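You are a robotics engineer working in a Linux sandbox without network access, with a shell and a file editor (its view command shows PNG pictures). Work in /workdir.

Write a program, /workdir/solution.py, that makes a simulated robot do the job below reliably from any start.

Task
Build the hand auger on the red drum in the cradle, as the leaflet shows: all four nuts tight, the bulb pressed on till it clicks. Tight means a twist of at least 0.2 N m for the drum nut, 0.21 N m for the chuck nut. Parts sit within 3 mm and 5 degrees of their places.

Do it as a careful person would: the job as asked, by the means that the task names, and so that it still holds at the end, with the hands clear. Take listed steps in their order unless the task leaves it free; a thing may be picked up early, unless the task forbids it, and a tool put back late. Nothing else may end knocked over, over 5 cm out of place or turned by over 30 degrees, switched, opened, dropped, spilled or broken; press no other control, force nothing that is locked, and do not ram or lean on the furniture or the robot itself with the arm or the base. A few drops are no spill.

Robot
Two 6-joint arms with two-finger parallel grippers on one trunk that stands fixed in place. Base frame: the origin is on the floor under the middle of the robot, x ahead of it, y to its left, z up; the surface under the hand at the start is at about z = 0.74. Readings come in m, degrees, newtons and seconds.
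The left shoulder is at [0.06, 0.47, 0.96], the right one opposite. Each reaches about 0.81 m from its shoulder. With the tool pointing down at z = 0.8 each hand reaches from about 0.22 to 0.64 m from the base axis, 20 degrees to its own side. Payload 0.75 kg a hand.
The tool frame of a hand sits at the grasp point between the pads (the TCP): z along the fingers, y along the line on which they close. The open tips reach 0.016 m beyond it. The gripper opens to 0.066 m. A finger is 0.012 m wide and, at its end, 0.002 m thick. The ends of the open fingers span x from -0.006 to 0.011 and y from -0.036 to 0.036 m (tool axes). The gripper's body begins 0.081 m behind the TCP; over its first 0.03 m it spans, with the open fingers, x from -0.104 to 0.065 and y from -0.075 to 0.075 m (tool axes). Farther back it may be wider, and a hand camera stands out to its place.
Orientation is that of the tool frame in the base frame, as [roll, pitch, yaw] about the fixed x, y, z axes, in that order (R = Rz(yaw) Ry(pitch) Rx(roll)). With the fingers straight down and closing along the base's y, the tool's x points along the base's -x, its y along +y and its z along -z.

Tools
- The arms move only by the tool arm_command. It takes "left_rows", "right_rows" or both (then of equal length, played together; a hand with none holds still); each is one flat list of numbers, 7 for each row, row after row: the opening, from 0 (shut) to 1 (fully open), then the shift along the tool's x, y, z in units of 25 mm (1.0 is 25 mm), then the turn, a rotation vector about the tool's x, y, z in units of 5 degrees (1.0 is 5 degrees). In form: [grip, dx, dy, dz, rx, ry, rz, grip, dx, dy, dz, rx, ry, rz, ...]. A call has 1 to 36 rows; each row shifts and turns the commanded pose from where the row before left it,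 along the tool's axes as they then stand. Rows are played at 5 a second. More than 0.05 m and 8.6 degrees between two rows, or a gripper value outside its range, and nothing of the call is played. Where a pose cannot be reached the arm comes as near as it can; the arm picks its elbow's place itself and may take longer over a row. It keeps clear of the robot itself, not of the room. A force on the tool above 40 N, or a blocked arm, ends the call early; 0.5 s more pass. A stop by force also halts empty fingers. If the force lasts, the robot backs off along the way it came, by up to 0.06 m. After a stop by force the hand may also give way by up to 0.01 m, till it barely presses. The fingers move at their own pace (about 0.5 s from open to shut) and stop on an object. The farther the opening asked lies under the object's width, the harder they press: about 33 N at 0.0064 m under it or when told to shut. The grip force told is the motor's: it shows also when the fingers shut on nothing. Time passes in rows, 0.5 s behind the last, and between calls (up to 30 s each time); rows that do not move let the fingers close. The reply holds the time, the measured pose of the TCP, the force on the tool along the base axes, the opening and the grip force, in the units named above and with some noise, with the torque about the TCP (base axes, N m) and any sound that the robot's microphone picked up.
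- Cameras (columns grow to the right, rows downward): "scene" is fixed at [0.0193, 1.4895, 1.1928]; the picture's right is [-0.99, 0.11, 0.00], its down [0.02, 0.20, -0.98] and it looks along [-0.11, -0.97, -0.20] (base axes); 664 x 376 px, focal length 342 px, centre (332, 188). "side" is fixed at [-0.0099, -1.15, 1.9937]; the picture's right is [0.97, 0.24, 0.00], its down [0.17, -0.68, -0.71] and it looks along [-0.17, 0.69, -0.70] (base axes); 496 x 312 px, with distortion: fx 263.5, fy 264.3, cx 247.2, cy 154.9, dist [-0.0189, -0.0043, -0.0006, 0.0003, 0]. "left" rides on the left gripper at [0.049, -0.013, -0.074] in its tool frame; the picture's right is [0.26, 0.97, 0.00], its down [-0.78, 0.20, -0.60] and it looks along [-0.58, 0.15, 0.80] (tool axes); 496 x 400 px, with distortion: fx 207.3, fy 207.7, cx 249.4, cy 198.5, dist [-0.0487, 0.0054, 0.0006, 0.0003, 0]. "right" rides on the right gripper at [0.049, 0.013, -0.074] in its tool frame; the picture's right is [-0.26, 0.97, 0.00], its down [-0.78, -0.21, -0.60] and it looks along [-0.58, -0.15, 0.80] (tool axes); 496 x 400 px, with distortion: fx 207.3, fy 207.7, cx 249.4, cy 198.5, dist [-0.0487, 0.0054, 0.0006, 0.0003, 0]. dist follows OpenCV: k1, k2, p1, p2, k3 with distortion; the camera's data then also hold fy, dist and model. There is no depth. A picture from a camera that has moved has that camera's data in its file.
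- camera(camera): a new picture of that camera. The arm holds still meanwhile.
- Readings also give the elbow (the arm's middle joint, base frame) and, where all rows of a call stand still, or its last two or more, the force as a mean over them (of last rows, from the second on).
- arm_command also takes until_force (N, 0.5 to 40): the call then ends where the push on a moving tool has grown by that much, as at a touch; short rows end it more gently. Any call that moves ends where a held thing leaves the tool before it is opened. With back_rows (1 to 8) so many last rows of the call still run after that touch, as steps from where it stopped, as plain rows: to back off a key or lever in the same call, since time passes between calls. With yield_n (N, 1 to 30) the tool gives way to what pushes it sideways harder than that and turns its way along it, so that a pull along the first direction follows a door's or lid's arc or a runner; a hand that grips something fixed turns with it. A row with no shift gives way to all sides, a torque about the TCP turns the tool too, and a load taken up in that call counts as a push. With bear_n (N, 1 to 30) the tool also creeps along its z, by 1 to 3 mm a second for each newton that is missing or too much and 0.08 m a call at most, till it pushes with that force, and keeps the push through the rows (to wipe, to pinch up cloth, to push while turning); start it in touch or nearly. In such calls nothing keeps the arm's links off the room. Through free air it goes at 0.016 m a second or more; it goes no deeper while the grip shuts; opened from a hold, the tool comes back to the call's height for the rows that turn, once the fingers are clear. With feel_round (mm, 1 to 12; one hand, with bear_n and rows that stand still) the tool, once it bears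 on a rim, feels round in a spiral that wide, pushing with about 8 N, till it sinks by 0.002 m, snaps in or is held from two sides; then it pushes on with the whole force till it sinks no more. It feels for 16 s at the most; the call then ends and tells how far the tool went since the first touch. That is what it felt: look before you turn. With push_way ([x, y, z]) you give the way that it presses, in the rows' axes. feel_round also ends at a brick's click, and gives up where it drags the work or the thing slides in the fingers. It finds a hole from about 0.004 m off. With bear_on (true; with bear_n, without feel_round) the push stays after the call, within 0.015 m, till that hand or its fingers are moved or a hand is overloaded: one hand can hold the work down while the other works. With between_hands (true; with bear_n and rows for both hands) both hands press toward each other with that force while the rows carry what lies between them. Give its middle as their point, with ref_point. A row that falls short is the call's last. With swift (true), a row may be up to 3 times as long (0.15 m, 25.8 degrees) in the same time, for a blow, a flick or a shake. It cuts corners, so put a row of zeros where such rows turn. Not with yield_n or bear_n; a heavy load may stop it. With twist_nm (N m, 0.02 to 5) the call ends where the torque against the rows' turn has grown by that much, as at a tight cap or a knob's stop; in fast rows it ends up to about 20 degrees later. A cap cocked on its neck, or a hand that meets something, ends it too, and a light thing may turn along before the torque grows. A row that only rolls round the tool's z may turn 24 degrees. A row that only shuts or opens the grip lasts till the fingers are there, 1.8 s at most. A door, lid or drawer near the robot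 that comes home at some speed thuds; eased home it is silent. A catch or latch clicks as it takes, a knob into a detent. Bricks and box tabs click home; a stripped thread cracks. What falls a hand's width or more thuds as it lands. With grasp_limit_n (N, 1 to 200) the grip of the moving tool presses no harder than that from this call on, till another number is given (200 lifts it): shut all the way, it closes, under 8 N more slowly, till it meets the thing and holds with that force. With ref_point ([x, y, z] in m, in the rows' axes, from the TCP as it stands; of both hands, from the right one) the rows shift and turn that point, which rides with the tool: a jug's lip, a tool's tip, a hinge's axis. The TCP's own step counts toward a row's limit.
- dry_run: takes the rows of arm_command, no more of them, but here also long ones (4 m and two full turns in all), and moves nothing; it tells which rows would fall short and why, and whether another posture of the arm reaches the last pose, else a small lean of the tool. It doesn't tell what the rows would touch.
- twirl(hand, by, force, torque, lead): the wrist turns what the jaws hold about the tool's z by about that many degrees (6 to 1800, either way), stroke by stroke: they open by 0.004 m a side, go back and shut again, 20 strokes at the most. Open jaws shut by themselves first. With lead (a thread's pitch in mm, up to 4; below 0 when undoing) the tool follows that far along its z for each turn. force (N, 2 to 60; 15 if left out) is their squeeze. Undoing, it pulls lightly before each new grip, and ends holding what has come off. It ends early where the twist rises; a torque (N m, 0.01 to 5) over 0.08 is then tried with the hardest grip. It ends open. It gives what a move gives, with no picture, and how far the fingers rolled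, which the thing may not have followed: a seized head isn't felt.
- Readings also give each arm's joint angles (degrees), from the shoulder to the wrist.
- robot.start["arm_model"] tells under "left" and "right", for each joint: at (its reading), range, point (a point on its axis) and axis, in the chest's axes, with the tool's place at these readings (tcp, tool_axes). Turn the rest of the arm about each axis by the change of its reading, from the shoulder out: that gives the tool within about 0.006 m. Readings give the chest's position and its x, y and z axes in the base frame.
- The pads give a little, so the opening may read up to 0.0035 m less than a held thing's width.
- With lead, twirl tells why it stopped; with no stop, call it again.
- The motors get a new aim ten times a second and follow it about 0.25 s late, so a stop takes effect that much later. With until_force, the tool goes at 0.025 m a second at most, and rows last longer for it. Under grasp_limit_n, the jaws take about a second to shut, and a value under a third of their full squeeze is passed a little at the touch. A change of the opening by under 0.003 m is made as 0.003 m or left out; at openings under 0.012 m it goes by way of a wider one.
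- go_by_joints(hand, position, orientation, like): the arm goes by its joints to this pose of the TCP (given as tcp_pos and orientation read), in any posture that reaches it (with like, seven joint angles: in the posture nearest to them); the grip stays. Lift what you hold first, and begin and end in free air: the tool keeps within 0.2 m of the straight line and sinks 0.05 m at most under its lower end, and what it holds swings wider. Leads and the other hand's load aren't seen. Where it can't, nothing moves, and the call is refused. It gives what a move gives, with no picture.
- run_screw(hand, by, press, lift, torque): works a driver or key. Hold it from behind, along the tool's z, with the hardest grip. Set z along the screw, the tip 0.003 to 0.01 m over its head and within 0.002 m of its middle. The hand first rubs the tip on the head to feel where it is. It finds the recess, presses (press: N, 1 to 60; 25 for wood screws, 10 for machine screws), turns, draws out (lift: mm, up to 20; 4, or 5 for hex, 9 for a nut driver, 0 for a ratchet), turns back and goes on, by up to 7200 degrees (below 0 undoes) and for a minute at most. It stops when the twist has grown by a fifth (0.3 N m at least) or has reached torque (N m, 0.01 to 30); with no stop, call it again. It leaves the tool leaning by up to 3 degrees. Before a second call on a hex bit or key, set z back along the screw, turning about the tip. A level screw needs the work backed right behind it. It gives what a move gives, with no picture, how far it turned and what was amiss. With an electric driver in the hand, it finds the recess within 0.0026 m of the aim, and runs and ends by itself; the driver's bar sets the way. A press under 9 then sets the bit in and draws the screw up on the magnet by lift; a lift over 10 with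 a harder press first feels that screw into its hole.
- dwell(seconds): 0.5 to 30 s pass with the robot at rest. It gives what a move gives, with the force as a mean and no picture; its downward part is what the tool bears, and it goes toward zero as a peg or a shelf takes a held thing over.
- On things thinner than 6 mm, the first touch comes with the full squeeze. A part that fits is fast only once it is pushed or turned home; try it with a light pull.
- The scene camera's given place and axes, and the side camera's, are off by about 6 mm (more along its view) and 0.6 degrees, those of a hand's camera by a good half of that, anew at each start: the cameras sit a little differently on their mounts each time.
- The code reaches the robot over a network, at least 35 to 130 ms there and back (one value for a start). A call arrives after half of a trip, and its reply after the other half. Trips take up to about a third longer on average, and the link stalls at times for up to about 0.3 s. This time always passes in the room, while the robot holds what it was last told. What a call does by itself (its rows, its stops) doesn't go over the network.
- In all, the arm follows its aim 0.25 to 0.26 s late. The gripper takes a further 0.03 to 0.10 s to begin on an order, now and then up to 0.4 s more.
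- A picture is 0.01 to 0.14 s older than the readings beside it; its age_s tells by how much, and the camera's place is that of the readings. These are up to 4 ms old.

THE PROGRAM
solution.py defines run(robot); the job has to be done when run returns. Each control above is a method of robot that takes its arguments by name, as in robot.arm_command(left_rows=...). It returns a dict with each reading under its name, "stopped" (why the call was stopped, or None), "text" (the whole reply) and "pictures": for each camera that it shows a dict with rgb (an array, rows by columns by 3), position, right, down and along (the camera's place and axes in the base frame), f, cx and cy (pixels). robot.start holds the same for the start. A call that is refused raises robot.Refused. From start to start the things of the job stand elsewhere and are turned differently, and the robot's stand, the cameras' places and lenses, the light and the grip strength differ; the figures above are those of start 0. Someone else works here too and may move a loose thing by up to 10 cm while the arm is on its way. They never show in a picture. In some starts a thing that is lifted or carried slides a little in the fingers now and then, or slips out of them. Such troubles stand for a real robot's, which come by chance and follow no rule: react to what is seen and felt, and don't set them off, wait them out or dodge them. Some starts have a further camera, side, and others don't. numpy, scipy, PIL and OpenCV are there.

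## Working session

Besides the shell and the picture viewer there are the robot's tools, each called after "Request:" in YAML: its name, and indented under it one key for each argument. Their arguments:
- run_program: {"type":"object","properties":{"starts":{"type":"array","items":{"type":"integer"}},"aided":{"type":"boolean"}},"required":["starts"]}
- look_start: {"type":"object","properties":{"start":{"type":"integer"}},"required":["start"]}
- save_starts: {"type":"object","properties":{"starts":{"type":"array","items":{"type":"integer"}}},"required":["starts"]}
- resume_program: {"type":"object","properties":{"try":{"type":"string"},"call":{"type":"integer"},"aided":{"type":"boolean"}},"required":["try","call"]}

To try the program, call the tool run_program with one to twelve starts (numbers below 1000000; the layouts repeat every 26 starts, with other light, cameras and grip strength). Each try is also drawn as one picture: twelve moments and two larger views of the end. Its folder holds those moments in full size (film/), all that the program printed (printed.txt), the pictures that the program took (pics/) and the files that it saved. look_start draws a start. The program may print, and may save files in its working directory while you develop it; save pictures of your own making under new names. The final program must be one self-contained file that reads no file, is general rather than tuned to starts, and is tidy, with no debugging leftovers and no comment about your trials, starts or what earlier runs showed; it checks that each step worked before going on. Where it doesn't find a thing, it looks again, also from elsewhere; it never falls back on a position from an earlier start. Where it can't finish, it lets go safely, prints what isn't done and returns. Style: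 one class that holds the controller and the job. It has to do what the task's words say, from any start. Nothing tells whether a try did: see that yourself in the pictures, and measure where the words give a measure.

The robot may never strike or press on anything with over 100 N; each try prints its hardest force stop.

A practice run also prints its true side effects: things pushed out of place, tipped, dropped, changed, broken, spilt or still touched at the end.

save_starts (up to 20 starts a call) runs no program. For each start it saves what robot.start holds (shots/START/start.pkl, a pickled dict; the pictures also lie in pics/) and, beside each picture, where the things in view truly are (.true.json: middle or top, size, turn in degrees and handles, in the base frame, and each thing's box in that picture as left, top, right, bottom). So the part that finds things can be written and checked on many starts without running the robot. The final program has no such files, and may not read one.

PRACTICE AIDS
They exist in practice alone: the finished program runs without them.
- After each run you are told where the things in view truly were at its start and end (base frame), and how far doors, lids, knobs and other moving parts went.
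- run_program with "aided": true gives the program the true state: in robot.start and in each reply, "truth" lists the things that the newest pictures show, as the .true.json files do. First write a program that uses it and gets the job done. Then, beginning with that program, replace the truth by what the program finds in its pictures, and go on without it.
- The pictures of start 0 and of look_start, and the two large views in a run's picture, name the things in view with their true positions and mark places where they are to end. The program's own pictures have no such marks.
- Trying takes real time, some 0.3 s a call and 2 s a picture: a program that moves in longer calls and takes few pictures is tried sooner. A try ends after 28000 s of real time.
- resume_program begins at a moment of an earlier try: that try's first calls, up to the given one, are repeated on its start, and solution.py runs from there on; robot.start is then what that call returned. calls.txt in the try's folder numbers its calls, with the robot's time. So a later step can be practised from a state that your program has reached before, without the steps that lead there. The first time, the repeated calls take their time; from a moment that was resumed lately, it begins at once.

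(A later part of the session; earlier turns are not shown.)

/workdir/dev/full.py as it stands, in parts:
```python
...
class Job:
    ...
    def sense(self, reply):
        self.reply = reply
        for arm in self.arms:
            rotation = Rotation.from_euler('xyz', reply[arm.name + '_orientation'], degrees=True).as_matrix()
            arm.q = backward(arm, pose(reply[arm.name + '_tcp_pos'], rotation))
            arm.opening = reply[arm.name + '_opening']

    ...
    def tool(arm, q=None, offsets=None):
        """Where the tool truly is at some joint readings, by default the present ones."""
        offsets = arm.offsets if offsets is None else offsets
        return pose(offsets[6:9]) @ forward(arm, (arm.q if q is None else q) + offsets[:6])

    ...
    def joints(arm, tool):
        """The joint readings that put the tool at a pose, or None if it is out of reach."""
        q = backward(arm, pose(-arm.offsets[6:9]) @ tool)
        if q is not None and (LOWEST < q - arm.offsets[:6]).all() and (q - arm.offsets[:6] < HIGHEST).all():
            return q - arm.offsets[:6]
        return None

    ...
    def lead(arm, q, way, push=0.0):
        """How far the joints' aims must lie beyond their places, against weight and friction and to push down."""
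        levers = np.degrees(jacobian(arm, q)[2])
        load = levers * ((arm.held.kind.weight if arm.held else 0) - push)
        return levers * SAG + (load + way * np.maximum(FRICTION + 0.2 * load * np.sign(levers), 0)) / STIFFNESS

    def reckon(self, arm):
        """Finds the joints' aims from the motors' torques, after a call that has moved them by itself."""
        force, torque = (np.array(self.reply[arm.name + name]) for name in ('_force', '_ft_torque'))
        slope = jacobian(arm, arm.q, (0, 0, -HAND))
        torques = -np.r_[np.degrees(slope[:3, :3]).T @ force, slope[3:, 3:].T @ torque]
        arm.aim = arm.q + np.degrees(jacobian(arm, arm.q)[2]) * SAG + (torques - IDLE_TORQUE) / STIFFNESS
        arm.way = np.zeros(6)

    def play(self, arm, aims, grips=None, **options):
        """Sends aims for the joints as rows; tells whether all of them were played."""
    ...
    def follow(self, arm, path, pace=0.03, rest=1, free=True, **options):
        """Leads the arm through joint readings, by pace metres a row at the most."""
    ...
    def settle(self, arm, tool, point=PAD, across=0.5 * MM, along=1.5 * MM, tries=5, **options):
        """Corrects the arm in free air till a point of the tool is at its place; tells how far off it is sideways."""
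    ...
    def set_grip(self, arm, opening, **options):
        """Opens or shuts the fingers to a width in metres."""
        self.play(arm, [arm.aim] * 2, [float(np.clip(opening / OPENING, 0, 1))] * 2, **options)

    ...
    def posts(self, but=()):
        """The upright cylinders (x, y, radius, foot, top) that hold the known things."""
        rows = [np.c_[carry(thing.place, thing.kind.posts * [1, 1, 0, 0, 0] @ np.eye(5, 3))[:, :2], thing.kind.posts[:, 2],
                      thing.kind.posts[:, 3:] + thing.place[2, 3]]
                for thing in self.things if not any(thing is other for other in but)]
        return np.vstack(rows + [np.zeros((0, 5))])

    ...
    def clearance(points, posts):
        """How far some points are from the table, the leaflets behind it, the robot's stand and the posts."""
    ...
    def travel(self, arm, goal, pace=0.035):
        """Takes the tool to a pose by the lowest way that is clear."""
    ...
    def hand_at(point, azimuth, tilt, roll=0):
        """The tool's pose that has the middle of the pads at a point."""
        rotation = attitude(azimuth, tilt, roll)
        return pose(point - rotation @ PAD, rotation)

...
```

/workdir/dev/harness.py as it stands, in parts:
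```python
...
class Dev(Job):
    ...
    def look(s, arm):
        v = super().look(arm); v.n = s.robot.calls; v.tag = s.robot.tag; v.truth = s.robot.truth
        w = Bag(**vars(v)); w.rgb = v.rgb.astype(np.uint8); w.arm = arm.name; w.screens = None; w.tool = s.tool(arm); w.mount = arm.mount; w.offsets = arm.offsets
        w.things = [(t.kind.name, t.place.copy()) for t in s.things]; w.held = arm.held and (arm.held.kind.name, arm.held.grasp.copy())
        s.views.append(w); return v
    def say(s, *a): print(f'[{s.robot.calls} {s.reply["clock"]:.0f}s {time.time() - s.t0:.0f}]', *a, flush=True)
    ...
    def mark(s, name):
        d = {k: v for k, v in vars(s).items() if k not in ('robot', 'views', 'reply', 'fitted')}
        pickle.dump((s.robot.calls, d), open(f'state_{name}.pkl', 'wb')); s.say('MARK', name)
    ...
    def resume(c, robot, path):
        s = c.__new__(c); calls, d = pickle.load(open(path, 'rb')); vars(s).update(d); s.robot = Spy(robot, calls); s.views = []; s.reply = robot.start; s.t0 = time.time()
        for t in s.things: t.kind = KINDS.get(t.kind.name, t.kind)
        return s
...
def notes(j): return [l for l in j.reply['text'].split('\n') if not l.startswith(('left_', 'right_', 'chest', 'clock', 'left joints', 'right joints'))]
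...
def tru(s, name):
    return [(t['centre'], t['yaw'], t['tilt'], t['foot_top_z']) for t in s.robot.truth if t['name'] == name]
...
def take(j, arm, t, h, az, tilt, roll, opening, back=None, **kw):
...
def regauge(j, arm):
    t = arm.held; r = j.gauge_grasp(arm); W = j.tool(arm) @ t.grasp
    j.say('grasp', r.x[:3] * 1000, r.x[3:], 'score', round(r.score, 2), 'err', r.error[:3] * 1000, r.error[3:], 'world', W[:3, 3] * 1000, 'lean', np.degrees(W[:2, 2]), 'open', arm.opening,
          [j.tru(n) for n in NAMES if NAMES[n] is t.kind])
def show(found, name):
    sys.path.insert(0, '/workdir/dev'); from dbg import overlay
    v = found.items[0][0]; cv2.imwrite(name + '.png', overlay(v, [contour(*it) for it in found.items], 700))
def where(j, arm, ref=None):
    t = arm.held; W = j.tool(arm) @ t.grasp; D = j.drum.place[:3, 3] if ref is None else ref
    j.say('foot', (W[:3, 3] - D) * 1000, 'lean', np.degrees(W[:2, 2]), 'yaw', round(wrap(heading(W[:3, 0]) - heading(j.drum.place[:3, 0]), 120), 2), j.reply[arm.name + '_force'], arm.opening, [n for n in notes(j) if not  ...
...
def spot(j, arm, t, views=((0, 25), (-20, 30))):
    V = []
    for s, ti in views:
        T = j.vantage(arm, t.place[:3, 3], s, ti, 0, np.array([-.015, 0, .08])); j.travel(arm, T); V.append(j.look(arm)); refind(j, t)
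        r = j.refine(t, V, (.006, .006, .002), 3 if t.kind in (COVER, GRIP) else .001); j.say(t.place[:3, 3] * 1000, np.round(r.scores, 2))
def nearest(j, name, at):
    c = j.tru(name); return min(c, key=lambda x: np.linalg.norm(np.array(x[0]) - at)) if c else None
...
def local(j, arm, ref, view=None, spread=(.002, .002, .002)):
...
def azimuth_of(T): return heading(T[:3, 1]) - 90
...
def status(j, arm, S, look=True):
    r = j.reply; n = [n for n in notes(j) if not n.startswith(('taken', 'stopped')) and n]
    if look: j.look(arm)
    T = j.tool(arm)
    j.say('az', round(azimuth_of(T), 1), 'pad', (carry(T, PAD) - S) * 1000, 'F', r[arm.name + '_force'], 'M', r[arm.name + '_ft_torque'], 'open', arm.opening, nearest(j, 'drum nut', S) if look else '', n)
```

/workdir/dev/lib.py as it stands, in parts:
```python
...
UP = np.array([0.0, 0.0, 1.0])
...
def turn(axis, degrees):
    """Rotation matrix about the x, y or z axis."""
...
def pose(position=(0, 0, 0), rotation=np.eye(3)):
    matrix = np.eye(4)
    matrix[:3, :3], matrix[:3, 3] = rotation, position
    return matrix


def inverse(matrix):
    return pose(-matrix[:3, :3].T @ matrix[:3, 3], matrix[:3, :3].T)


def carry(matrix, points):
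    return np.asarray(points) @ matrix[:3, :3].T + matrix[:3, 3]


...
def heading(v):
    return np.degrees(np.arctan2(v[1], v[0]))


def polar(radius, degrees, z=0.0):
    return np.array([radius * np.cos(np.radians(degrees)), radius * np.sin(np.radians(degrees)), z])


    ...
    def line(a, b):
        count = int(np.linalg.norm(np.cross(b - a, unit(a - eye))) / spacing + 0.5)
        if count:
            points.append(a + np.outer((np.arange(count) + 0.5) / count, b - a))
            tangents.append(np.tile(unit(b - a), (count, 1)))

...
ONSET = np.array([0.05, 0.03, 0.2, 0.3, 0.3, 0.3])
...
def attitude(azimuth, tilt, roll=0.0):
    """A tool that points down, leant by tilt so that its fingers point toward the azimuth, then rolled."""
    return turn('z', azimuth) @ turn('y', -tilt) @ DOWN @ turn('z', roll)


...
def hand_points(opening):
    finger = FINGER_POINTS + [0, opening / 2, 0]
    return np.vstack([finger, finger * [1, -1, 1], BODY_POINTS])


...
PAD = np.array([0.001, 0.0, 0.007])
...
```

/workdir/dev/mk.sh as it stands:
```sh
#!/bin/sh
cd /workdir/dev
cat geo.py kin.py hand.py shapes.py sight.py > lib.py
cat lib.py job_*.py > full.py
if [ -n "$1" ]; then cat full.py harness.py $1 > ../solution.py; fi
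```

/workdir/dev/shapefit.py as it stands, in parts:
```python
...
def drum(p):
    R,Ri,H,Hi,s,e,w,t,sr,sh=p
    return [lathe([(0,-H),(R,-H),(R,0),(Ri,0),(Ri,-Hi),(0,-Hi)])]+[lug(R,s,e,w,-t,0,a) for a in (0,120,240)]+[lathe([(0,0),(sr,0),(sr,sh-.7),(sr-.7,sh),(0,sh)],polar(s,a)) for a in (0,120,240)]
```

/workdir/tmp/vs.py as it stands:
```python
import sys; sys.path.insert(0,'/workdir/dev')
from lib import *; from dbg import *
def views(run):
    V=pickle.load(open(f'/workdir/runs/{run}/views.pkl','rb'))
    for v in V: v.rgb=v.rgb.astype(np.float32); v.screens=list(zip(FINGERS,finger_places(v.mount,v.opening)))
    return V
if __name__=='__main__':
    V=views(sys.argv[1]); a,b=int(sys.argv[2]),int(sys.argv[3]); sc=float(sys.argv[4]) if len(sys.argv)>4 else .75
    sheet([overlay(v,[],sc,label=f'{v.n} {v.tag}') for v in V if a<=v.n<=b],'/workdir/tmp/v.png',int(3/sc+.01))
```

```bash
cd /workdir; grep -v MARK runs/031_start0/out.txt
```

```text
[204 300s 0] -150 [-24.2   55.51  49.12 -28.53  95.02 126.6 ]
[204 300s 0] -135 [-22.81  49.1   61.63 -32.48  83.58 117.93]
[204 300s 0] -120 [-22.04  43.37  72.67 -36.26  72.19 109.35]
[204 300s 0] -105 [-22.04  38.24  82.44 -39.75  60.76 100.45]
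[204 300s 0] -90 [-22.95  33.75  90.85 -42.57  49.31  90.56]
[204 300s 0] -75 [-24.86  30.06  97.69 -43.62  38.01  78.36]
[204 300s 0] -60 [-27.73  27.34 102.66 -39.97  27.36  60.87]
[204 300s 0] -45 [-31.35  25.78 105.47 -24.33  19.04  30.88]
[204 300s 0] -30 [-35.32  25.52 105.94   7.53  17.3  -15.57]
[204 300s 0] -15 [-39.14  26.59 104.02  30.34  23.69 -52.86]
[204 300s 0] 0 [-42.34  28.88  99.85  37.45  33.75 -74.03]
[204 300s 0] 15 [-44.63  32.22  93.71  37.7   44.89 -87.77]
[204 300s 0] 30 [-45.92  36.42  85.87  35.38  56.31 -98.34]
[204 300s 0] 45 [ -46.26   41.31   76.61   32.07   67.76 -107.52]
[211 315s 12] az 9.8 pad [ 0.45 -0.19  5.68] F [-9.6, 9.3, 2.8] M [-0.18, -0.03, -0.12] open 0.0235 ([0.484, 0.172, 0.82], -178.0, 0, [0.813, 0.828]) []
[214 328s 33] az -124.9 pad [2.93 0.82 5.87] F [-14.1, 6.5, 3.5] M [-0.22, -0.31, 0.19] open 0.0235 ([0.484, 0.172, 0.82], 47.0, 0, [0.812, 0.827]) []
[214 328s 33] q6 torque 0.03918593851616342
[221 342s 46] az 9.7 pad [0.44 0.18 4.56] F [-10.4, 6.8, 5.2] M [-0.04, -0.13, -0.14] open 0.0235 ([0.485, 0.172, 0.82], 47.0, 0, [0.812, 0.827]) []
[224 355s 65] az -124.4 pad [4.02 2.17 4.67] F [-14.1, 7.9, 4.7] M [-0.19, -0.28, 0.22] open 0.0235 ([0.485, 0.172, 0.819], -87.0, 0, [0.812, 0.827]) []
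[224 355s 65] q6 torque -0.00826242591478564
[232 372s 82] az 10.0 pad [-0.44  0.38  4.26] F [-11.7, 8.9, -0.8] M [-0.04, -0.09, -0.24] open 0.0235 ([0.486, 0.172, 0.819], -88.0, 0, [0.812, 0.827]) []
[235 384s 105] az -124.2 pad [5.52 3.28 4.18] F [-13.8, 9.2, 3.7] M [-0.07, -0.12, 0.22] open 0.0235 ([0.486, 0.172, 0.819], 138.0, 0, [0.811, 0.827]) []
[235 384s 105] q6 torque -0.11367172997433828
[242 399s 120] az 10.2 pad [0.07 0.49 3.68] F [-8.4, 4.5, 10.2] M [0.09, 0.23, 0.08] open 0.0235 ([0.486, 0.172, 0.819], 136.0, 0, [0.811, 0.826]) []
[245 410s 140] az -124.6 pad [5.07 2.56 3.16] F [-16.8, 9.7, 4.3] M [-0.06, -0.17, 0.18] open 0.0235 ([0.486, 0.172, 0.819], 1.0, 0, [0.811, 0.826]) []
[245 410s 140] q6 torque -0.05954921624353885
[253 426s 161] az 10.4 pad [0.61 0.18 3.31] F [-19.3, 10.9, 7.7] M [0.01, -0.03, -0.19] open 0.0236 ([0.486, 0.173, 0.819], -2.0, 0, [0.811, 0.826]) []
[256 438s 187] az -124.1 pad [5.38 2.74 2.97] F [-17.4, 8.5, 5.7] M [-0.02, -0.03, 0.15] open 0.0235 ([0.486, 0.172, 0.818], -134.0, 0, [0.811, 0.826]) []
[256 438s 187] q6 torque -0.10798642216732135
[263 453s 204] az 10.4 pad [0.57 0.5  3.09] F [-16.9, 9.7, 10.4] M [0.11, 0.09, -0.06] open 0.0235 ([0.486, 0.173, 0.818], -136.0, 0, [0.811, 0.826]) []
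[266 465s 231] az -124.5 pad [5.35 2.67 2.86] F [-20.0, 10.0, 5.8] M [-0.14, -0.12, 0.17] open 0.0235 ([0.486, 0.172, 0.818], 91.0, 0, [0.81, 0.825]) []
[266 465s 231] q6 torque -0.04869420239830752
[274 481s 262] az 10.3 pad [3.79 1.2  5.56] F [-4.2, 5.6, 13.5] M [-0.05, 0.04, 0.0] open 0.0235 ([0.486, 0.172, 0.818], 91.0, 0, [0.81, 0.825]) []
[277 494s 285] az -124.1 pad [ 3.68 -0.04  5.22] F [-16.4, 10.0, 12.2] M [0.07, -0.07, 0.18] open 0.0235 ([0.486, 0.172, 0.817], -43.0, 0, [0.81, 0.825]) []
[277 494s 285] q6 torque -0.14085195279358648
[285 509s 310] az 10.7 pad [-4.93 -0.97 -4.27] F [-13.1, -0.6, -0.1] M [0.44, 0.31, 0.16] open 0.0218 ([0.486, 0.173, 0.818], -49.0, 0, [0.81, 0.825]) []
  [286] stopped: stopped in row 26 (left hand): the force on the tool passed its limit at 40 N (the readings are from after the stop); the commanded pose is now the measured one
[287 516s 319] az -44.5 pad [-3.71  7.88 -6.47] F [-3.8, 2.6, 3.6] M [-0.07, -0.12, 0.03] open 0.021 ([0.486, 0.173, 0.817], -104.0, 0, [0.81, 0.825]) ['stops so far: 1, the hardest at 40 N']
[287 516s 319] q6 torque -0.007348478235290226
[294 526s 331] az 10.4 pad [2.24 0.79 6.23] F [-0.3, 1.6, 7.0] M [-0.12, -0.05, 0.0] open 0.0236 ([0.486, 0.173, 0.817], -106.0, 0, [0.81, 0.825]) ['stops so far: 1, the hardest at 40 N']
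[297 539s 356] az -124.0 pad [4.29 1.72 6.35] F [-10.6, 6.4, 7.5] M [0.04, 0.0, 0.22] open 0.0236 ([0.486, 0.173, 0.817], 120.0, 0, [0.809, 0.824]) ['stops so far: 1, the hardest at 40 N']
[297 539s 356] q6 torque -0.19804166281073102
[305 554s 373] az 10.6 pad [-1.56 -0.16  1.51] F [-17.0, 10.0, 9.3] M [0.01, 0.14, 0.03] open 0.0236 ([0.486, 0.173, 0.817], 116.0, 0, [0.809, 0.824]) ['stops so far: 1, the hardest at 40 N']
[308 565s 392] az -124.5 pad [6.59 4.65 1.39] F [-16.9, 10.0, 4.7] M [-0.06, -0.15, 0.15] open 0.0235 ([0.486, 0.172, 0.817], -23.0, 0, [0.809, 0.824]) ['stops so far: 1, the hardest at 40 N']
[308 565s 392] q6 torque -0.04358638202401019
[316 581s 418] az 10.5 pad [ 0.41 -0.09  2.23] F [-4.1, 6.5, 5.7] M [-0.08, 0.15, 0.01] open 0.0235 ([0.485, 0.172, 0.817], -23.0, 0, [0.809, 0.824]) ['stops so far: 1, the hardest at 40 N']
[319 594s 450] az -124.8 pad [3.78 1.25 1.98] F [-15.9, 11.7, 6.5] M [-0.04, -0.11, 0.17] open 0.0235 ([0.485, 0.172, 0.816], -160.0, 0, [0.809, 0.824]) ['stops so far: 1, the hardest at 40 N']
[319 594s 450] q6 torque -0.08376425371863494
[327 609s 490] az 11.1 pad [-1.63 -0.12  1.54] F [-26.6, 16.3, 12.0] M [-0.12, 0.07, -0.03] open 0.0235 ([0.486, 0.173, 0.816], -158.0, 0, [0.809, 0.824]) ['stops so far: 1, the hardest at 40 N']
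[330 622s 518] az -124.5 pad [ 5.2   2.19 -0.14] F [-22.9, 10.6, 6.9] M [-0.06, -0.11, 0.17] open 0.0235 ([0.486, 0.173, 0.816], 65.0, 0, [0.808, 0.823]) ['stops so far: 1, the hardest at 40 N']
[330 622s 518] q6 torque -0.0764548667299293
[338 638s 543] az 10.3 pad [ 0.2   0.14 -1.53] F [-0.7, -2.9, -4.8] M [0.21, 0.07, -0.03] open 0.0235 ([0.485, 0.172, 0.817], 65.0, 0, [0.809, 0.824]) ['stops so far: 1, the hardest at 40 N']
[341 650s 564] az -124.7 pad [ 4.75  1.9  -0.88] F [-18.6, 9.0, 0.0] M [0.16, -0.05, 0.14] open 0.0235 ([0.486, 0.172, 0.816], -70.0, 0, [0.809, 0.824]) ['stops so far: 1, the hardest at 40 N']
[341 650s 564] q6 torque -0.14464059326603662
[349 666s 582] az 10.5 pad [4.6  1.55 6.7 ] F [4.5, 0.3, 9.4] M [0.02, -0.02, 0.09] open 0.0235 ([0.485, 0.172, 0.815], -71.0, 0, [0.808, 0.823]) ['stops so far: 1, the hardest at 40 N']
[352 677s 605] az -124.8 pad [ 0.53 -1.67  6.53] F [-16.8, 8.7, 11.5] M [0.06, -0.09, 0.17] open 0.0235 ([0.483, 0.171, 0.815], 155.0, 0, [0.808, 0.823]) ['stops so far: 1, the hardest at 40 N']
[352 677s 605] q6 torque -0.12153789582435363
[360 693s 628] az 10.6 pad [1.95 0.03 3.49] F [-0.7, 4.0, 1.9] M [-0.07, -0.02, 0.0] open 0.0238 ([0.484, 0.172, 0.815], 166.0, 0, [0.808, 0.823]) ['stops so far: 1, the hardest at 40 N']
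[363 705s 653] az -124.3 pad [ 2.32 -0.31  3.64] F [-13.2, 7.8, 3.4] M [0.08, 0.01, 0.23] open 0.0238 ([0.484, 0.172, 0.815], 31.0, 0, [0.807, 0.822]) ['stops so far: 1, the hardest at 40 N']
[363 705s 653] q6 torque -0.22236111124021335
[371 721s 688] az 10.3 pad [0.03 0.37 1.41] F [-21.4, 13.5, 9.0] M [-0.17, -0.05, -0.25] open 0.0236 ([0.486, 0.173, 0.815], 41.0, 0, [0.807, 0.822]) ['stops so far: 1, the hardest at 40 N']
[374 734s 713] az -123.6 pad [5.43 2.2  1.07] F [-19.2, 8.0, 5.2] M [0.01, -0.05, 0.35] open 0.0235 ([0.486, 0.173, 0.814], -86.0, 0, [0.807, 0.822]) ['stops so far: 1, the hardest at 40 N']
[374 734s 713] q6 torque -0.27666012872460066
[374 734s 714] end
```

```bash
cd /workdir; cat >> dev/harness.py <<'EOF'
def brief(j, arm, S, name='drum nut'):
    r = j.reply; n = [n for n in notes(j) if not n.startswith(('taken', 'stopped', 'stops so')) and n]
    j.look(arm); T = j.tool(arm); M = np.array(r[arm.name + '_ft_torque'])
    j.say('az %.1f' % azimuth_of(T), 'pad', ((carry(T, PAD) - S) * 1000).round(1), 'M', M, 'q6 %.2f' % (M @ T[:3, 2]), 'open', arm.opening, nearest(j, name, S), [d[:3] for d in j.tru('auger drum')], n)
EOF
cat > dev/e9.py <<'EOF'
def begin(robot):
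    return Dev.resume(robot,'/workdir/runs/031_start0/state_s15.pkl')
def main(j):
    L,R=j.arms; D=j.drum.place[:3,3]; j.sense(j.robot.start); tilt=32; L.held=None
    S0=carry(j.drum.place,polar(.082,120,.0193))
    j.set_grip(L,.036)
    def H(az,z): return j.hand_at(S+UP*z,az,tilt)
    S=np.array([.4862,.1745,.8232]); z=.002
    def arc(a,b,z0,z1=None):
        n=int(abs(a-b)/5)+1
        return [j.joints(L,H(az,h)) for az,h in zip(np.linspace(a,b,n+1)[1:],np.linspace(z0,z0 if z1 is None else z1,n+1)[1:])]
    j.follow(L,arc(-123,-30,.012),rest=1); S,f=local(j,L,S0)
    j.settle(L,H(-30,z),PAD,across=.0007,along=.001,tries=4); brief(j,L,S); j.set_grip(L,0); j.set_grip(L,0); brief(j,L,S)
    az=-30
    for step in [2]*5+[4]*5+[10]*5:
        j.follow(L,arc(az,az-step,z),rest=1,free=False); az-=step; brief(j,L,S)
    j.set_grip(L,.036); brief(j,L,S)
EOF
dev/mk.sh e9.py
```

```text
(no output)
```

Request:
resume_program:
  try: "031_start0"
  call: 374
  aided: true

```text
start 0: the program ran to its end; ended at 768 s after 41 calls; force stops 1, the hardest at 40 N; side effects: ha cover is still touched; picture: runs/032_start0/film.png
truly, at the start (base frame, m): cable coil middle [0.625, 0.358, 0.838], turned -96.0 degrees; drum cover middle [0.421, 0.311, 0.804], turned -60.0 degrees; thrust ring middle [0.614, 0.204, 0.744], turned 58.0 degrees; pistol grip middle [0.591, -0.093, 0.763], turned 2.0 degrees; cable collet middle [0.393, 0.027, 0.747], turned 149.0 degrees; drum nut middle [0.321, -0.046, 0.747], turned -125.0 degrees; drum nut middle [0.661, -0.163, 0.747], turned 102.0 degrees; drum nut middle [0.53, -0.211, 0.747], turned -40.0 degrees; chuck nut middle [0.319, -0.193, 0.758], turned 10.0 degrees; auger bulb middle [0.412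, -0.236, 0.763], turned 11.0 degrees; auger parts board middle [0.4, -0.115, 0.749], turned -90.0 degrees; auger drum middle [0.538, 0.1, 0.787], turned -90.0 degrees; thick washer middle [0.407, -0.319, 0.758], turned -90.0 degrees; thick washer middle [0.407, -0.373, 0.758], turned -90.0 degrees; sleeve board middle [0.435, -0.4, 0.751], turned -90.0 degrees; thumb nut middle [0.407, -0.427, 0.756], turned -90.0 degrees
truly, at the end (base frame, m): cable coil middle [0.524, 0.099, 0.882], turned -134.0 degrees; drum cover middle [0.537, 0.099, 0.866], turned -92.0 degrees; thrust ring middle [0.614, 0.204, 0.744], turned 58.0 degrees; pistol grip middle [0.591, -0.093, 0.763], turned 2.0 degrees; drum nut middle [0.486, 0.173, 0.814], turned -95.0 degrees; drum nut middle [0.53, -0.211, 0.747], turned -40.0 degrees; chuck nut middle [0.319, -0.193, 0.758], turned 10.0 degrees; auger bulb middle [0.412, -0.236, 0.763], turned 11.0 degrees; auger drum middle [0.538, 0.099, 0.787], turned -92.0 degrees; thumb nut middle [0.407, -0.481, 0.756], turned -90.0 degrees; thumb nut middle [0.407, -0.427, 0.756], turned -90.0 degrees; auger parts board middle [0.4, -0.115, 0.749], turned -90.0 degrees; thick washer middle [0.407, -0.373, 0.758], turned -90.0 degrees; long sleeve middle [0.467, -0.481, 0.766], turned -90.0 degrees; long sleeve middle [0.467, -0.427, 0.766], turned -90.0 degrees; sleeve board middle [0.435, -0.4, 0.751], turned -90.0 degrees
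```

```bash
cd /workdir; grep -v MARK runs/032_start0/out.txt
```

```text
[377 742s 9] local [ 1.7   0.97 -0.33] [ 0.29  0.3  -1.14] score 0.65 err [0.31 0.23 0.31]
[380 744s 11] az -30.1 pad [ 0.6 -0.2  2.4] M [-0.15 -0.15  0.02] q6 -0.05 open 0.0355 ([0.486, 0.172, 0.814], -86.0, 0, [0.807, 0.822]) [([0.538, 0.099, 0.787], -92.0, 0)] []
[383 746s 16] az -30.1 pad [0.4 0.8 2.2] M [-0.19 -0.16  0.01] q6 -0.05 open 0.0235 ([0.485, 0.172, 0.814], -85.0, 0, [0.807, 0.822]) [([0.538, 0.099, 0.787], -91.0, 0)] []
[385 748s 18] az -31.3 pad [0.9 0.8 2. ] M [ 0.12 -0.01  0.2 ] q6 -0.11 open 0.0235 ([0.486, 0.173, 0.814], -86.0, 0, [0.807, 0.822]) [([0.538, 0.099, 0.787], -92.0, 0)] []
[387 749s 22] az -33.0 pad [0.6 0.9 2.2] M [0.12 0.21 0.19] q6 -0.17 open 0.0235 ([0.486, 0.173, 0.814], -87.0, 0, [0.807, 0.822]) [([0.538, 0.099, 0.787], -92.0, 0)] []
[389 750s 25] az -34.9 pad [0.6 1.  2.1] M [0.14 0.21 0.13] q6 -0.12 open 0.0235 ([0.486, 0.173, 0.814], -88.0, 0, [0.807, 0.822]) [([0.538, 0.099, 0.787], -92.0, 0)] []
[391 752s 28] az -36.8 pad [0.7 0.8 2.2] M [-0.15 -0.21  0.14] q6 -0.11 open 0.0235 ([0.486, 0.173, 0.814], -89.0, 0, [0.807, 0.822]) [([0.538, 0.099, 0.787], -92.0, 0)] []
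[393 753s 32] az -39.0 pad [0.3 0.8 2.2] M [-0.01 -0.3   0.28] q6 -0.14 open 0.0234 ([0.486, 0.173, 0.814], -90.0, 0, [0.807, 0.822]) [([0.538, 0.099, 0.787], -92.0, 0)] []
[395 754s 36] az -42.9 pad [0.6 0.8 2.2] M [-0.03 -0.19  0.25] q6 -0.15 open 0.0234 ([0.486, 0.173, 0.814], -91.0, 0, [0.807, 0.822]) [([0.538, 0.099, 0.787], -92.0, 0)] []
[397 755s 39] az -47.4 pad [0.3 1.  2.2] M [ 0.09 -0.23  0.27] q6 -0.11 open 0.0233 ([0.486, 0.173, 0.814], -91.0, 0, [0.807, 0.822]) [([0.538, 0.099, 0.787], -92.0, 0)] []
[399 757s 42] az -51.3 pad [0.2 0.9 2.3] M [-0.04 -0.13  0.35] q6 -0.26 open 0.0233 ([0.486, 0.173, 0.814], -91.0, 0, [0.807, 0.822]) [([0.538, 0.099, 0.787], -92.0, 0)] []
[401 758s 45] az -55.0 pad [1.  0.6 2.4] M [ 0.08 -0.22  0.28] q6 -0.12 open 0.0234 ([0.486, 0.173, 0.814], -92.0, 0, [0.807, 0.822]) [([0.538, 0.099, 0.787], -92.0, 0)] []
[403 759s 48] az -58.8 pad [ 1.1 -0.2  2.1] M [ 0.   -0.15  0.37] q6 -0.24 open 0.0236 ([0.486, 0.173, 0.814], -92.0, 0, [0.807, 0.822]) [([0.538, 0.099, 0.787], -92.0, 0)] []
[405 761s 52] az -68.9 pad [ 0.8 -0.1  2.5] M [ 0.11 -0.19  0.34] q6 -0.17 open 0.0238 ([0.486, 0.173, 0.814], -94.0, 0, [0.807, 0.822]) [([0.538, 0.099, 0.787], -92.0, 0)] []
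[407 762s 56] az -79.4 pad [ 1.2 -0.7  2.4] M [ 0.08 -0.24  0.31] q6 -0.13 open 0.0236 ([0.486, 0.173, 0.814], -94.0, 0, [0.807, 0.822]) [([0.538, 0.099, 0.787], -92.0, 0)] []
[409 764s 61] az -89.2 pad [ 1.2 -1.1  2.7] M [-0.06 -0.16  0.43] q6 -0.28 open 0.0233 ([0.486, 0.173, 0.814], -94.0, 0, [0.807, 0.822]) [([0.538, 0.099, 0.787], -92.0, 0)] []
[411 765s 64] az -99.1 pad [1.2 0.  2.7] M [-0.08 -0.19  0.37] q6 -0.21 open 0.0234 ([0.486, 0.173, 0.814], -95.0, 0, [0.807, 0.822]) [([0.538, 0.099, 0.787], -92.0, 0)] []
[413 766s 69] az -108.8 pad [ 0.9 -1.2  2.7] M [-0.08 -0.04  0.47] q6 -0.36 open 0.0236 ([0.486, 0.173, 0.814], -95.0, 0, [0.807, 0.822]) [([0.538, 0.099, 0.787], -92.0, 0)] []
[415 768s 72] az -110.5 pad [-1.9  0.7  3. ] M [-0.06  0.1   0.03] q6 -0.06 open 0.0343 ([0.486, 0.173, 0.814], -95.0, 0, [0.807, 0.822]) [([0.538, 0.099, 0.787], -92.0, 0)] []
[415 768s 72] end
```

```bash
cd /workdir; cat > dev/e9.py <<'EOF'
def begin(robot):
    return Dev.resume(robot,'/workdir/runs/031_start0/state_s15.pkl')
def main(j):
    L,R=j.arms; D=j.drum.place[:3,3]; j.sense(j.robot.start); tilt=32; L.held=None
    S0=carry(j.drum.place,polar(.082,120,.0193))
    j.set_grip(L,.034)
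    def H(az,z): return j.hand_at(S+UP*z,az,tilt)
    S=np.array([.4865,.1739,.8222]); z=.001
    def arc(a,b,z0,z1=None):
        n=int(abs(a-b)/5)+1
        return [j.joints(L,H(az,h)) for az,h in zip(np.linspace(a,b,n+1)[1:],np.linspace(z0,z0 if z1 is None else z1,n+1)[1:])]
    az=-123
    for tw,z in [(.15,0),(.2,0),(.25,0),(.3,0),(.35,0),(.45,0),(.25,-.003),(.3,-.003),(.35,-.003)]:
        j.follow(L,arc(az,-50,.004),rest=1)
        j.settle(L,H(-50,z),PAD,across=.0007,along=.001,tries=3); j.set_grip(L,0); j.set_grip(L,0); j.say('twist',tw,j.reply['left_grip_force'])
        j.follow(L,arc(-50,-90,z),rest=0,free=False,twist_nm=tw); az=azimuth_of(j.tool(L)); brief(j,L,S)
        j.set_grip(L,.034)
EOF
dev/mk.sh e9.py
```

```text
(no output)
```

Request:
resume_program:
  try: "031_start0"
  call: 374
  aided: true

```text
start 0: the program ran to its end; ended at 856 s after 79 calls; force stops 0; side effects: none; picture: runs/033_start0/film.png
truly, at the start (base frame, m): cable coil middle [0.625, 0.358, 0.838], turned -96.0 degrees; drum cover middle [0.421, 0.311, 0.804], turned -60.0 degrees; thrust ring middle [0.614, 0.204, 0.744], turned 58.0 degrees; pistol grip middle [0.591, -0.093, 0.763], turned 2.0 degrees; cable collet middle [0.393, 0.027, 0.747], turned 149.0 degrees; drum nut middle [0.321, -0.046, 0.747], turned -125.0 degrees; drum nut middle [0.661, -0.163, 0.747], turned 102.0 degrees; drum nut middle [0.53, -0.211, 0.747], turned -40.0 degrees; chuck nut middle [0.319, -0.193, 0.758], turned 10.0 degrees; auger bulb middle [0.412, -0.236, 0.763], turned 11.0 degrees; auger parts board middle [0.4, -0.115, 0.749], turned -90.0 degrees; auger drum middle [0.538, 0.1, 0.787], turned -90.0 degrees; thick washer middle [0.407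, -0.319, 0.758], turned -90.0 degrees; thick washer middle [0.407, -0.373, 0.758], turned -90.0 degrees; sleeve board middle [0.435, -0.4, 0.751], turned -90.0 degrees; thumb nut middle [0.407, -0.427, 0.756], turned -90.0 degrees
truly, at the end (base frame, m): cable coil middle [0.524, 0.099, 0.882], turned -134.0 degrees; drum cover middle [0.537, 0.098, 0.866], turned -92.0 degrees; thrust ring middle [0.614, 0.204, 0.744], turned 58.0 degrees; pistol grip middle [0.591, -0.093, 0.763], turned 2.0 degrees; cable collet middle [0.393, 0.027, 0.747], turned 149.0 degrees; drum nut middle [0.486, 0.173, 0.814], turned -103.0 degrees; drum nut middle [0.53, -0.211, 0.747], turned -40.0 degrees; chuck nut middle [0.319, -0.193, 0.758], turned 10.0 degrees; auger bulb middle [0.412, -0.236, 0.763], turned 11.0 degrees; auger drum middle [0.537, 0.099, 0.787], turned -92.0 degrees; thumb nut middle [0.407, -0.481, 0.756], turned -90.0 degrees; thumb nut middle [0.407, -0.427, 0.756], turned -90.0 degrees; auger parts board middle [0.4, -0.115, 0.749], turned -90.0 degrees; thick washer middle [0.407, -0.373, 0.758], turned -90.0 degrees; long sleeve middle [0.467, -0.481, 0.766], turned -90.0 degrees; long sleeve middle [0.467, -0.427, 0.766], turned -90.0 degrees
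```

```bash
cd /workdir; grep -v MARK runs/033_start0/out.txt
```

```text
[381 745s 14] twist 0.15 32.8
  [382] stopped: stopped in row 3 (left hand): the torque grew by the amount asked; the commanded pose is now the measured one
[383 746s 17] az -51.8 pad [1.  0.1 0.8] M [ 0.02  0.32 -0.19] q6 0.03 open 0.0235 ([0.486, 0.172, 0.814], -88.0, 0, [0.807, 0.822]) [([0.537, 0.099, 0.787], -92.0, 0)] []
[390 753s 24] twist 0.2 32.8
[392 760s 38] az -89.0 pad [1.  1.  1.5] M [-0.03 -0.23  0.51] q6 -0.31 open 0.0234 ([0.486, 0.173, 0.814], -94.0, 0, [0.807, 0.822]) [([0.537, 0.099, 0.787], -92.0, 0)] []
[399 769s 46] twist 0.25 32.7
[401 773s 55] az -89.0 pad [ 1.  -0.7  1. ] M [-0.02 -0.2   0.48] q6 -0.30 open 0.0235 ([0.486, 0.173, 0.814], -96.0, 0, [0.807, 0.822]) [([0.537, 0.099, 0.787], -92.0, 0)] []
[408 783s 63] twist 0.3 32.9
  [409] stopped: stopped in row 8 (left hand): the torque grew by the amount asked; the commanded pose is now the measured one
[410 786s 70] az -65.2 pad [ 1.5  0.1 -0.9] M [ 0.02  0.12 -0.27] q6 0.18 open 0.0236 ([0.486, 0.173, 0.814], -97.0, 0, [0.807, 0.822]) [([0.538, 0.099, 0.787], -92.0, 0)] []
[417 795s 77] twist 0.35 33.2
[419 800s 86] az -89.0 pad [1.1 0.7 1.8] M [ 0.08 -0.24  0.37] q6 -0.18 open 0.0235 ([0.486, 0.173, 0.814], -98.0, 0, [0.807, 0.822]) [([0.538, 0.099, 0.787], -92.0, 0)] []
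[425 808s 92] twist 0.45 33.0
[427 814s 100] az -88.7 pad [ 1.  -0.   0.1] M [ 0.   -0.15  0.43] q6 -0.29 open 0.0236 ([0.486, 0.173, 0.814], -100.0, 0, [0.807, 0.822]) [([0.538, 0.099, 0.787], -92.0, 0)] []
[433 822s 106] twist 0.25 33.5
[435 827s 116] az -89.1 pad [ 0.9  0.3 -2.6] M [ 0.1  -0.23  0.31] q6 -0.14 open 0.0235 ([0.486, 0.173, 0.814], -101.0, 0, [0.807, 0.822]) [([0.537, 0.099, 0.787], -92.0, 0)] []
[441 836s 122] twist 0.3 32.9
[443 841s 133] az -89.3 pad [ 0.9  0.2 -2.9] M [ 0.08 -0.12  0.27] q6 -0.16 open 0.0236 ([0.486, 0.173, 0.814], -102.0, 0, [0.807, 0.822]) [([0.537, 0.099, 0.787], -92.0, 0)] []
[450 850s 139] twist 0.35 33.0
  [451] stopped: stopped in row 10 (left hand): the torque grew by the amount asked; the commanded pose is now the measured one
[452 855s 147] az -74.2 pad [ 1.3  0.7 -3.4] M [ 0.07  0.14 -0.3 ] q6 0.19 open 0.0238 ([0.486, 0.173, 0.814], -103.0, 0, [0.807, 0.822]) [([0.537, 0.099, 0.787], -92.0, 0)] []
[453 856s 149] end
```

```bash
cd /workdir; cat >> dev/harness.py <<'EOF'
TIP = np.array([.00665, 0, .016])
def tip_at(p, az, tilt, roll=0):
    R = attitude(az, tilt, roll); return pose(p - R @ TIP, R)
def pressed(j, arm, path, push, **kw):
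    aims, last = [], arm.q
    for q in path:
        arm.way = np.tanh((q - last) / ONSET); aims.append(q + j.lead(arm, q, arm.way, push)); last = q
    return j.play(arm, aims, **kw)
def tipsay(j, arm, S, look=True):
    if look: j.look(arm)
    j.say('tip', ((carry(j.tool(arm), TIP) - S) * 1000).round(1), 'F', j.reply[arm.name + '_force'], 'M', j.reply[arm.name + '_ft_torque'], nearest(j, 'drum nut', S) if look else '', [d[:3] for d in j.tru('auger drum')])
EOF
cat > dev/e9.py <<'EOF'
def begin(robot):
    return Dev.resume(robot,'/workdir/runs/030_start0/state_turned.pkl')
def main(j):
    L,R=j.arms; D=j.drum.place[:3,3]; j.sense(j.robot.start); tilt=32; L.held=None
    S0=carry(j.drum.place,polar(.082,120,.0193)); S=S0
    j.set_grip(L,.034); az=-50
    j.line(L,pose(UP*.02)@j.tool(L),.01); j.line(L,tip_at(S+UP*.02,az,tilt)); S,f=local(j,L,S0); j.set_grip(L,0)
    r=.0077; top=.0053
    def P(a,z): return tip_at(S+polar(r,az+180-a,z),az,tilt)
    j.settle(L,P(0,top+.003),TIP,across=.0007,along=.0015,tries=4); tipsay(j,L,S)
    push=4
    pressed(j,L,[j.joints(L,P(0,top))]*3,push); tipsay(j,L,S); j.mark('touch')
    for k in range(4):
        pressed(j,L,[j.joints(L,P(a,top)) for a in np.arange(1,4)*30+90*k],push); tipsay(j,L,S)
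    for k in range(3):
        pressed(j,L,[j.joints(L,P(a,top-.001*(1+k+a/360))) for a in np.arange(1,13)*30],push); tipsay(j,L,S)
    for k in range(2):
        pressed(j,L,[j.joints(L,P(a,max(0,top-.001*(4+2*k+a/360)))) for a in np.arange(1,25)*30],push); tipsay(j,L,S)
EOF
dev/mk.sh e9.py
```

```text
(no output)
```

Request:
resume_program:
  try: "030_start0"
  call: 204
  aided: true

```text
start 0: the program ran to its end; ended at 338 s after 29 calls; force stops 0; side effects: ha nut0 is still touched; picture: runs/034_start0/film.png
truly, at the start (base frame, m): cable coil middle [0.625, 0.358, 0.838], turned -96.0 degrees; drum cover middle [0.421, 0.311, 0.804], turned -60.0 degrees; thrust ring middle [0.614, 0.204, 0.744], turned 58.0 degrees; pistol grip middle [0.591, -0.093, 0.763], turned 2.0 degrees; cable collet middle [0.393, 0.027, 0.747], turned 149.0 degrees; drum nut middle [0.321, -0.046, 0.747], turned -125.0 degrees; drum nut middle [0.661, -0.163, 0.747], turned 102.0 degrees; drum nut middle [0.53, -0.211, 0.747], turned -40.0 degrees; chuck nut middle [0.319, -0.193, 0.758], turned 10.0 degrees; auger bulb middle [0.412, -0.236, 0.763], turned 11.0 degrees; auger parts board middle [0.4, -0.115, 0.749], turned -90.0 degrees; auger drum middle [0.538, 0.1, 0.787], turned -90.0 degrees; thick washer middle [0.407, -0.319, 0.758], turned -90.0 degrees; thick washer middle [0.407, -0.373, 0.758], turned -90.0 degrees; sleeve board middle [0.435, -0.4, 0.751], turned -90.0 degrees; thumb nut middle [0.407, -0.427, 0.756], turned -90.0 degrees
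truly, at the end (base frame, m): drum cover middle [0.537, 0.1, 0.866], turned -88.0 degrees; thrust ring middle [0.614, 0.204, 0.744], turned 58.0 degrees; pistol grip middle [0.591, -0.093, 0.763], turned 2.0 degrees; cable collet middle [0.393, 0.027, 0.747], turned 149.0 degrees; drum nut middle [0.481, 0.171, 0.82], turned -171.0 degrees; drum nut middle [0.53, -0.211, 0.747], turned -40.0 degrees; chuck nut middle [0.319, -0.193, 0.758], turned 10.0 degrees; auger bulb middle [0.412, -0.236, 0.763], turned 11.0 degrees; auger drum middle [0.537, 0.101, 0.787], turned -88.0 degrees; thumb nut middle [0.407, -0.481, 0.756], turned -90.0 degrees; thumb nut middle [0.407, -0.427, 0.756], turned -90.0 degrees; auger parts board middle [0.4, -0.115, 0.749], turned -90.0 degrees; thick washer middle [0.407, -0.373, 0.758], turned -90.0 degrees; long sleeve middle [0.467, -0.481, 0.766], turned -90.0 degrees; long sleeve middle [0.467, -0.427, 0.766], turned -90.0 degrees; sleeve board middle [0.435, -0.4, 0.751], turned -90.0 degrees
```

```bash
cd /workdir; cat runs/034_start0/out.txt; python3 tmp/vs.py 034_start0 0 999 .6
```

```text
[208 307s 6] local [ 0.12  0.2  -0.12] [ 0.09 -0.16 -0.33] score 0.73 err [0.24 0.18 0.34]
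[213 311s 9] tip [-4.6  5.9  8.3] F [0.5, -1.0, 1.0] M [0.01, -0.22, 0.06] ([0.484, 0.172, 0.82], -178.0, 0, [0.813, 0.828]) [([0.537, 0.1, 0.787], -90.0, 0)]
[215 312s 10] tip [-5.8  5.5  5.5] F [2.5, -1.7, 8.1] M [0.07, 0.24, -0.14] ([0.484, 0.172, 0.82], -178.0, 0, [0.813, 0.828]) [([0.537, 0.099, 0.787], -90.0, 0)]
[215 312s 10] MARK touch
[217 314s 13] tip [2.1 3.4 5.8] F [-15.6, 7.3, 12.4] M [-0.01, -0.08, 0.13] ([0.486, 0.172, 0.82], 179.0, 0, [0.813, 0.828]) [([0.538, 0.099, 0.787], -92.0, 0)]
[219 315s 15] tip [3.9 0.  3. ] F [-4.5, 8.1, 4.7] M [0.22, 0.19, -0.07] ([0.486, 0.172, 0.82], 175.0, 0, [0.813, 0.828]) [([0.538, 0.099, 0.787], -92.0, 0)]
[221 316s 18] tip [-2.6 -0.9  3. ] F [17.8, -7.9, 0.6] M [-0.07, 0.09, -0.06] ([0.481, 0.171, 0.82], 178.0, 0, [0.813, 0.828]) [([0.537, 0.101, 0.787], -88.0, 0)]
[223 317s 20] tip [-5.4  1.3  5.6] F [0.3, -3.5, 7.4] M [-0.1, -0.31, 0.1] ([0.481, 0.171, 0.82], 178.0, 0, [0.813, 0.828]) [([0.537, 0.101, 0.787], -88.0, 0)]
[225 320s 25] tip [-2.6  0.   3.5] F [4.2, -5.8, 7.0] M [-0.24, -0.39, 0.15] ([0.481, 0.171, 0.82], 177.0, 0, [0.813, 0.828]) [([0.537, 0.101, 0.787], -88.0, 0)]
[227 324s 31] tip [-2.6 -0.2  3.3] F [1.5, -5.6, 7.4] M [-0.19, -0.41, 0.2] ([0.481, 0.171, 0.82], 180.0, 0, [0.813, 0.828]) [([0.537, 0.101, 0.787], -88.0, 0)]
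[229 327s 36] tip [-2.9 -0.3  3.4] F [5.1, -7.6, 4.0] M [-0.21, -0.4, 0.11] ([0.481, 0.171, 0.82], -178.0, 0, [0.813, 0.828]) [([0.537, 0.101, 0.787], -88.0, 0)]
[231 332s 44] tip [-1.9 -0.8  2.6] F [8.7, -9.4, 5.2] M [-0.11, -0.4, 0.08] ([0.481, 0.171, 0.82], -174.0, 0, [0.813, 0.828]) [([0.537, 0.101, 0.787], -88.0, 0)]
[233 338s 54] tip [-2.1 -0.8  2.7] F [1.7, -6.5, 3.4] M [-0.14, -0.55, 0.1] ([0.481, 0.171, 0.82], -171.0, 0, [0.813, 0.828]) [([0.537, 0.101, 0.787], -88.0, 0)]
[233 338s 54] end
```

View /workdir/tmp/v.png

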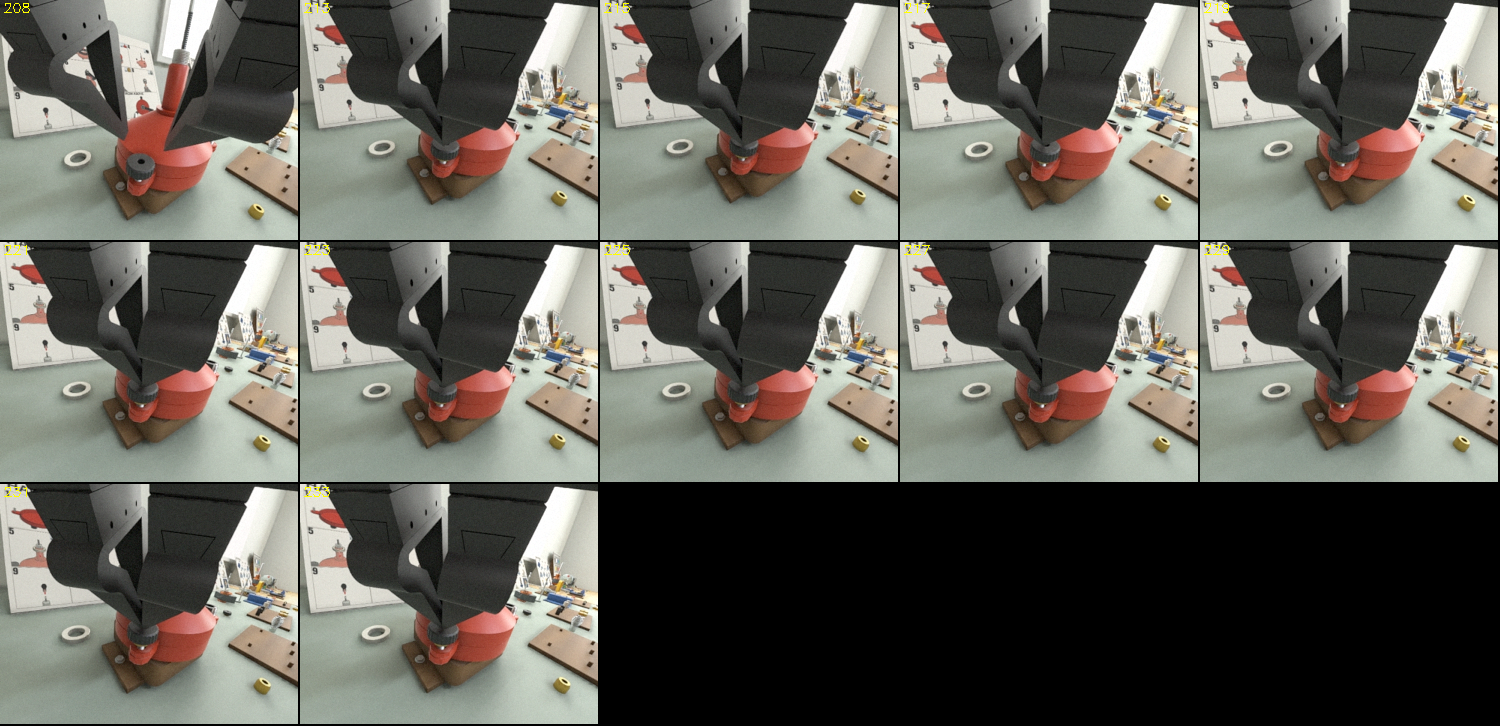

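```bash
cd /workdir; cat >> dev/harness.py <<'EOF'
def az_range(j, arm, P, tilts=range(25, 60, 5), elbow=21, room=.0025, but=()):
    body = hand_points(.030); upper = body[body[:, 2] < -.005]; posts = j.posts(but); best = (0,)
    for tilt in tilts:
        azs = np.arange(-200, 200, 2); ok = []
        for az in azs:
            T = tip_at(P, az, tilt); q = j.joints(arm, T)
            ok.append(q is not None and q[2] > elbow and j.clearance(carry(T, upper), posts) > room)
        e = np.flatnonzero(np.diff(np.r_[0, ok, 0]))
        for s, t in zip(e[::2], e[1::2]):
            j.say('range', tilt, azs[s], azs[t - 1])
            if azs[t - 1] - azs[s] > best[0]: best = (azs[t - 1] - azs[s], tilt, azs[s], azs[t - 1])
    return best
EOF
cat > dev/e8.py <<'EOF'
def begin(robot):
    return Dev.resume(robot,'/workdir/runs/028_start0/state_nut_held.pkl')
def main(j):
    L,R=j.arms; D=j.drum.place[:3,3]; j.sense(j.robot.start); j.reckon(L); j.reckon(R)
    t=L.held; L.held=None; j.set_grip(L,.066); t.place[:3,3]=.311,-.078,.74
    S0=carry(j.drum.place,polar(.082,0,.0193))
    _,tilt,lo,hi=az_range(j,L,S0-UP*.003,range(35,60,5)); j.say(tilt,lo,hi)
    spot(j,L,t,((0,25),))
    j.hand_at=tip_at
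    take(j,L,t,.0085,heading(t.place[:3,3]-L.shoulder),tilt,0,.04,back=UP*.03); del j.hand_at
    j.mark('nut_held')
    S=S0; az=hi-4
    def goal(az,z): 
        return pose(S+UP*z,turn('z',az+heading((attitude(0,tilt)@t.grasp[:3,:3])[:,0])))@inverse(t.grasp)
    j.travel(L,goal(az,.025),.025); regauge(j,L); foot=t.grasp[:3,3]
    j.line(L,goal(az,.008),.008); S,f=local(j,L,S0); show(f,'w0'); j.say('settled',j.settle(L,goal(az,.003),foot,across=.0004)); where(j,L,S); status(j,L,S)
    j.S=S; j.plan=tilt,lo,hi
    j.mark('nut_above')
    for z in (-.001,-.005,-.009,-.013):
        j.follow(L,[j.joints(L,goal(az,z))],rest=2,free=False); where(j,L,S); status(j,L,S)
    j.mark('on')
EOF
dev/mk.sh e8.py
```

```text
(no output)
```

Request:
resume_program:
  try: "028_start0"
  call: 156
  aided: true

```text
start 0: the program ran to its end; ended at 256 s after 4 calls; force stops 0; side effects: none; picture: runs/035_start0/film.png
truly, at the start (base frame, m): cable coil middle [0.625, 0.358, 0.838], turned -96.0 degrees; drum cover middle [0.421, 0.311, 0.804], turned -60.0 degrees; thrust ring middle [0.614, 0.204, 0.744], turned 58.0 degrees; pistol grip middle [0.591, -0.093, 0.763], turned 2.0 degrees; cable collet middle [0.393, 0.027, 0.747], turned 149.0 degrees; drum nut middle [0.321, -0.046, 0.747], turned -125.0 degrees; drum nut middle [0.661, -0.163, 0.747], turned 102.0 degrees; drum nut middle [0.53, -0.211, 0.747], turned -40.0 degrees; chuck nut middle [0.319, -0.193, 0.758], turned 10.0 degrees; auger bulb middle [0.412, -0.236, 0.763], turned 11.0 degrees; auger parts board middle [0.4, -0.115, 0.749], turned -90.0 degrees; auger drum middle [0.538, 0.1, 0.787], turned -90.0 degrees; thick washer middle [0.407, -0.319, 0.758], turned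 -90.0 degrees; thick washer middle [0.407, -0.373, 0.758], turned -90.0 degrees; sleeve board middle [0.435, -0.4, 0.751], turned -90.0 degrees; thumb nut middle [0.407, -0.427, 0.756], turned -90.0 degrees
truly, at the end (base frame, m): drum cover middle [0.537, 0.1, 0.866], turned -90.0 degrees; thrust ring middle [0.614, 0.204, 0.744], turned 58.0 degrees; pistol grip middle [0.591, -0.093, 0.763], turned 2.0 degrees; cable collet middle [0.393, 0.027, 0.747], turned 149.0 degrees; drum nut middle [0.311, -0.078, 0.747], turned -123.0 degrees; drum nut middle [0.53, -0.211, 0.747], turned -40.0 degrees; chuck nut middle [0.319, -0.193, 0.758], turned 10.0 degrees; auger bulb middle [0.412, -0.236, 0.763], turned 11.0 degrees; auger parts board middle [0.4, -0.115, 0.749], turned -90.0 degrees; auger drum middle [0.537, 0.1, 0.787], turned -90.0 degrees; thumb nut middle [0.407, -0.481, 0.756], turned -90.0 degrees; thumb nut middle [0.407, -0.427, 0.756], turned -90.0 degrees; thick washer middle [0.407, -0.319, 0.758], turned -90.0 degrees; thick washer middle [0.407, -0.373, 0.758], turned -90.0 degrees; long sleeve middle [0.467, -0.481, 0.766], turned -90.0 degrees; long sleeve middle [0.467, -0.427, 0.766], turned -90.0 degrees
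CRASH
```

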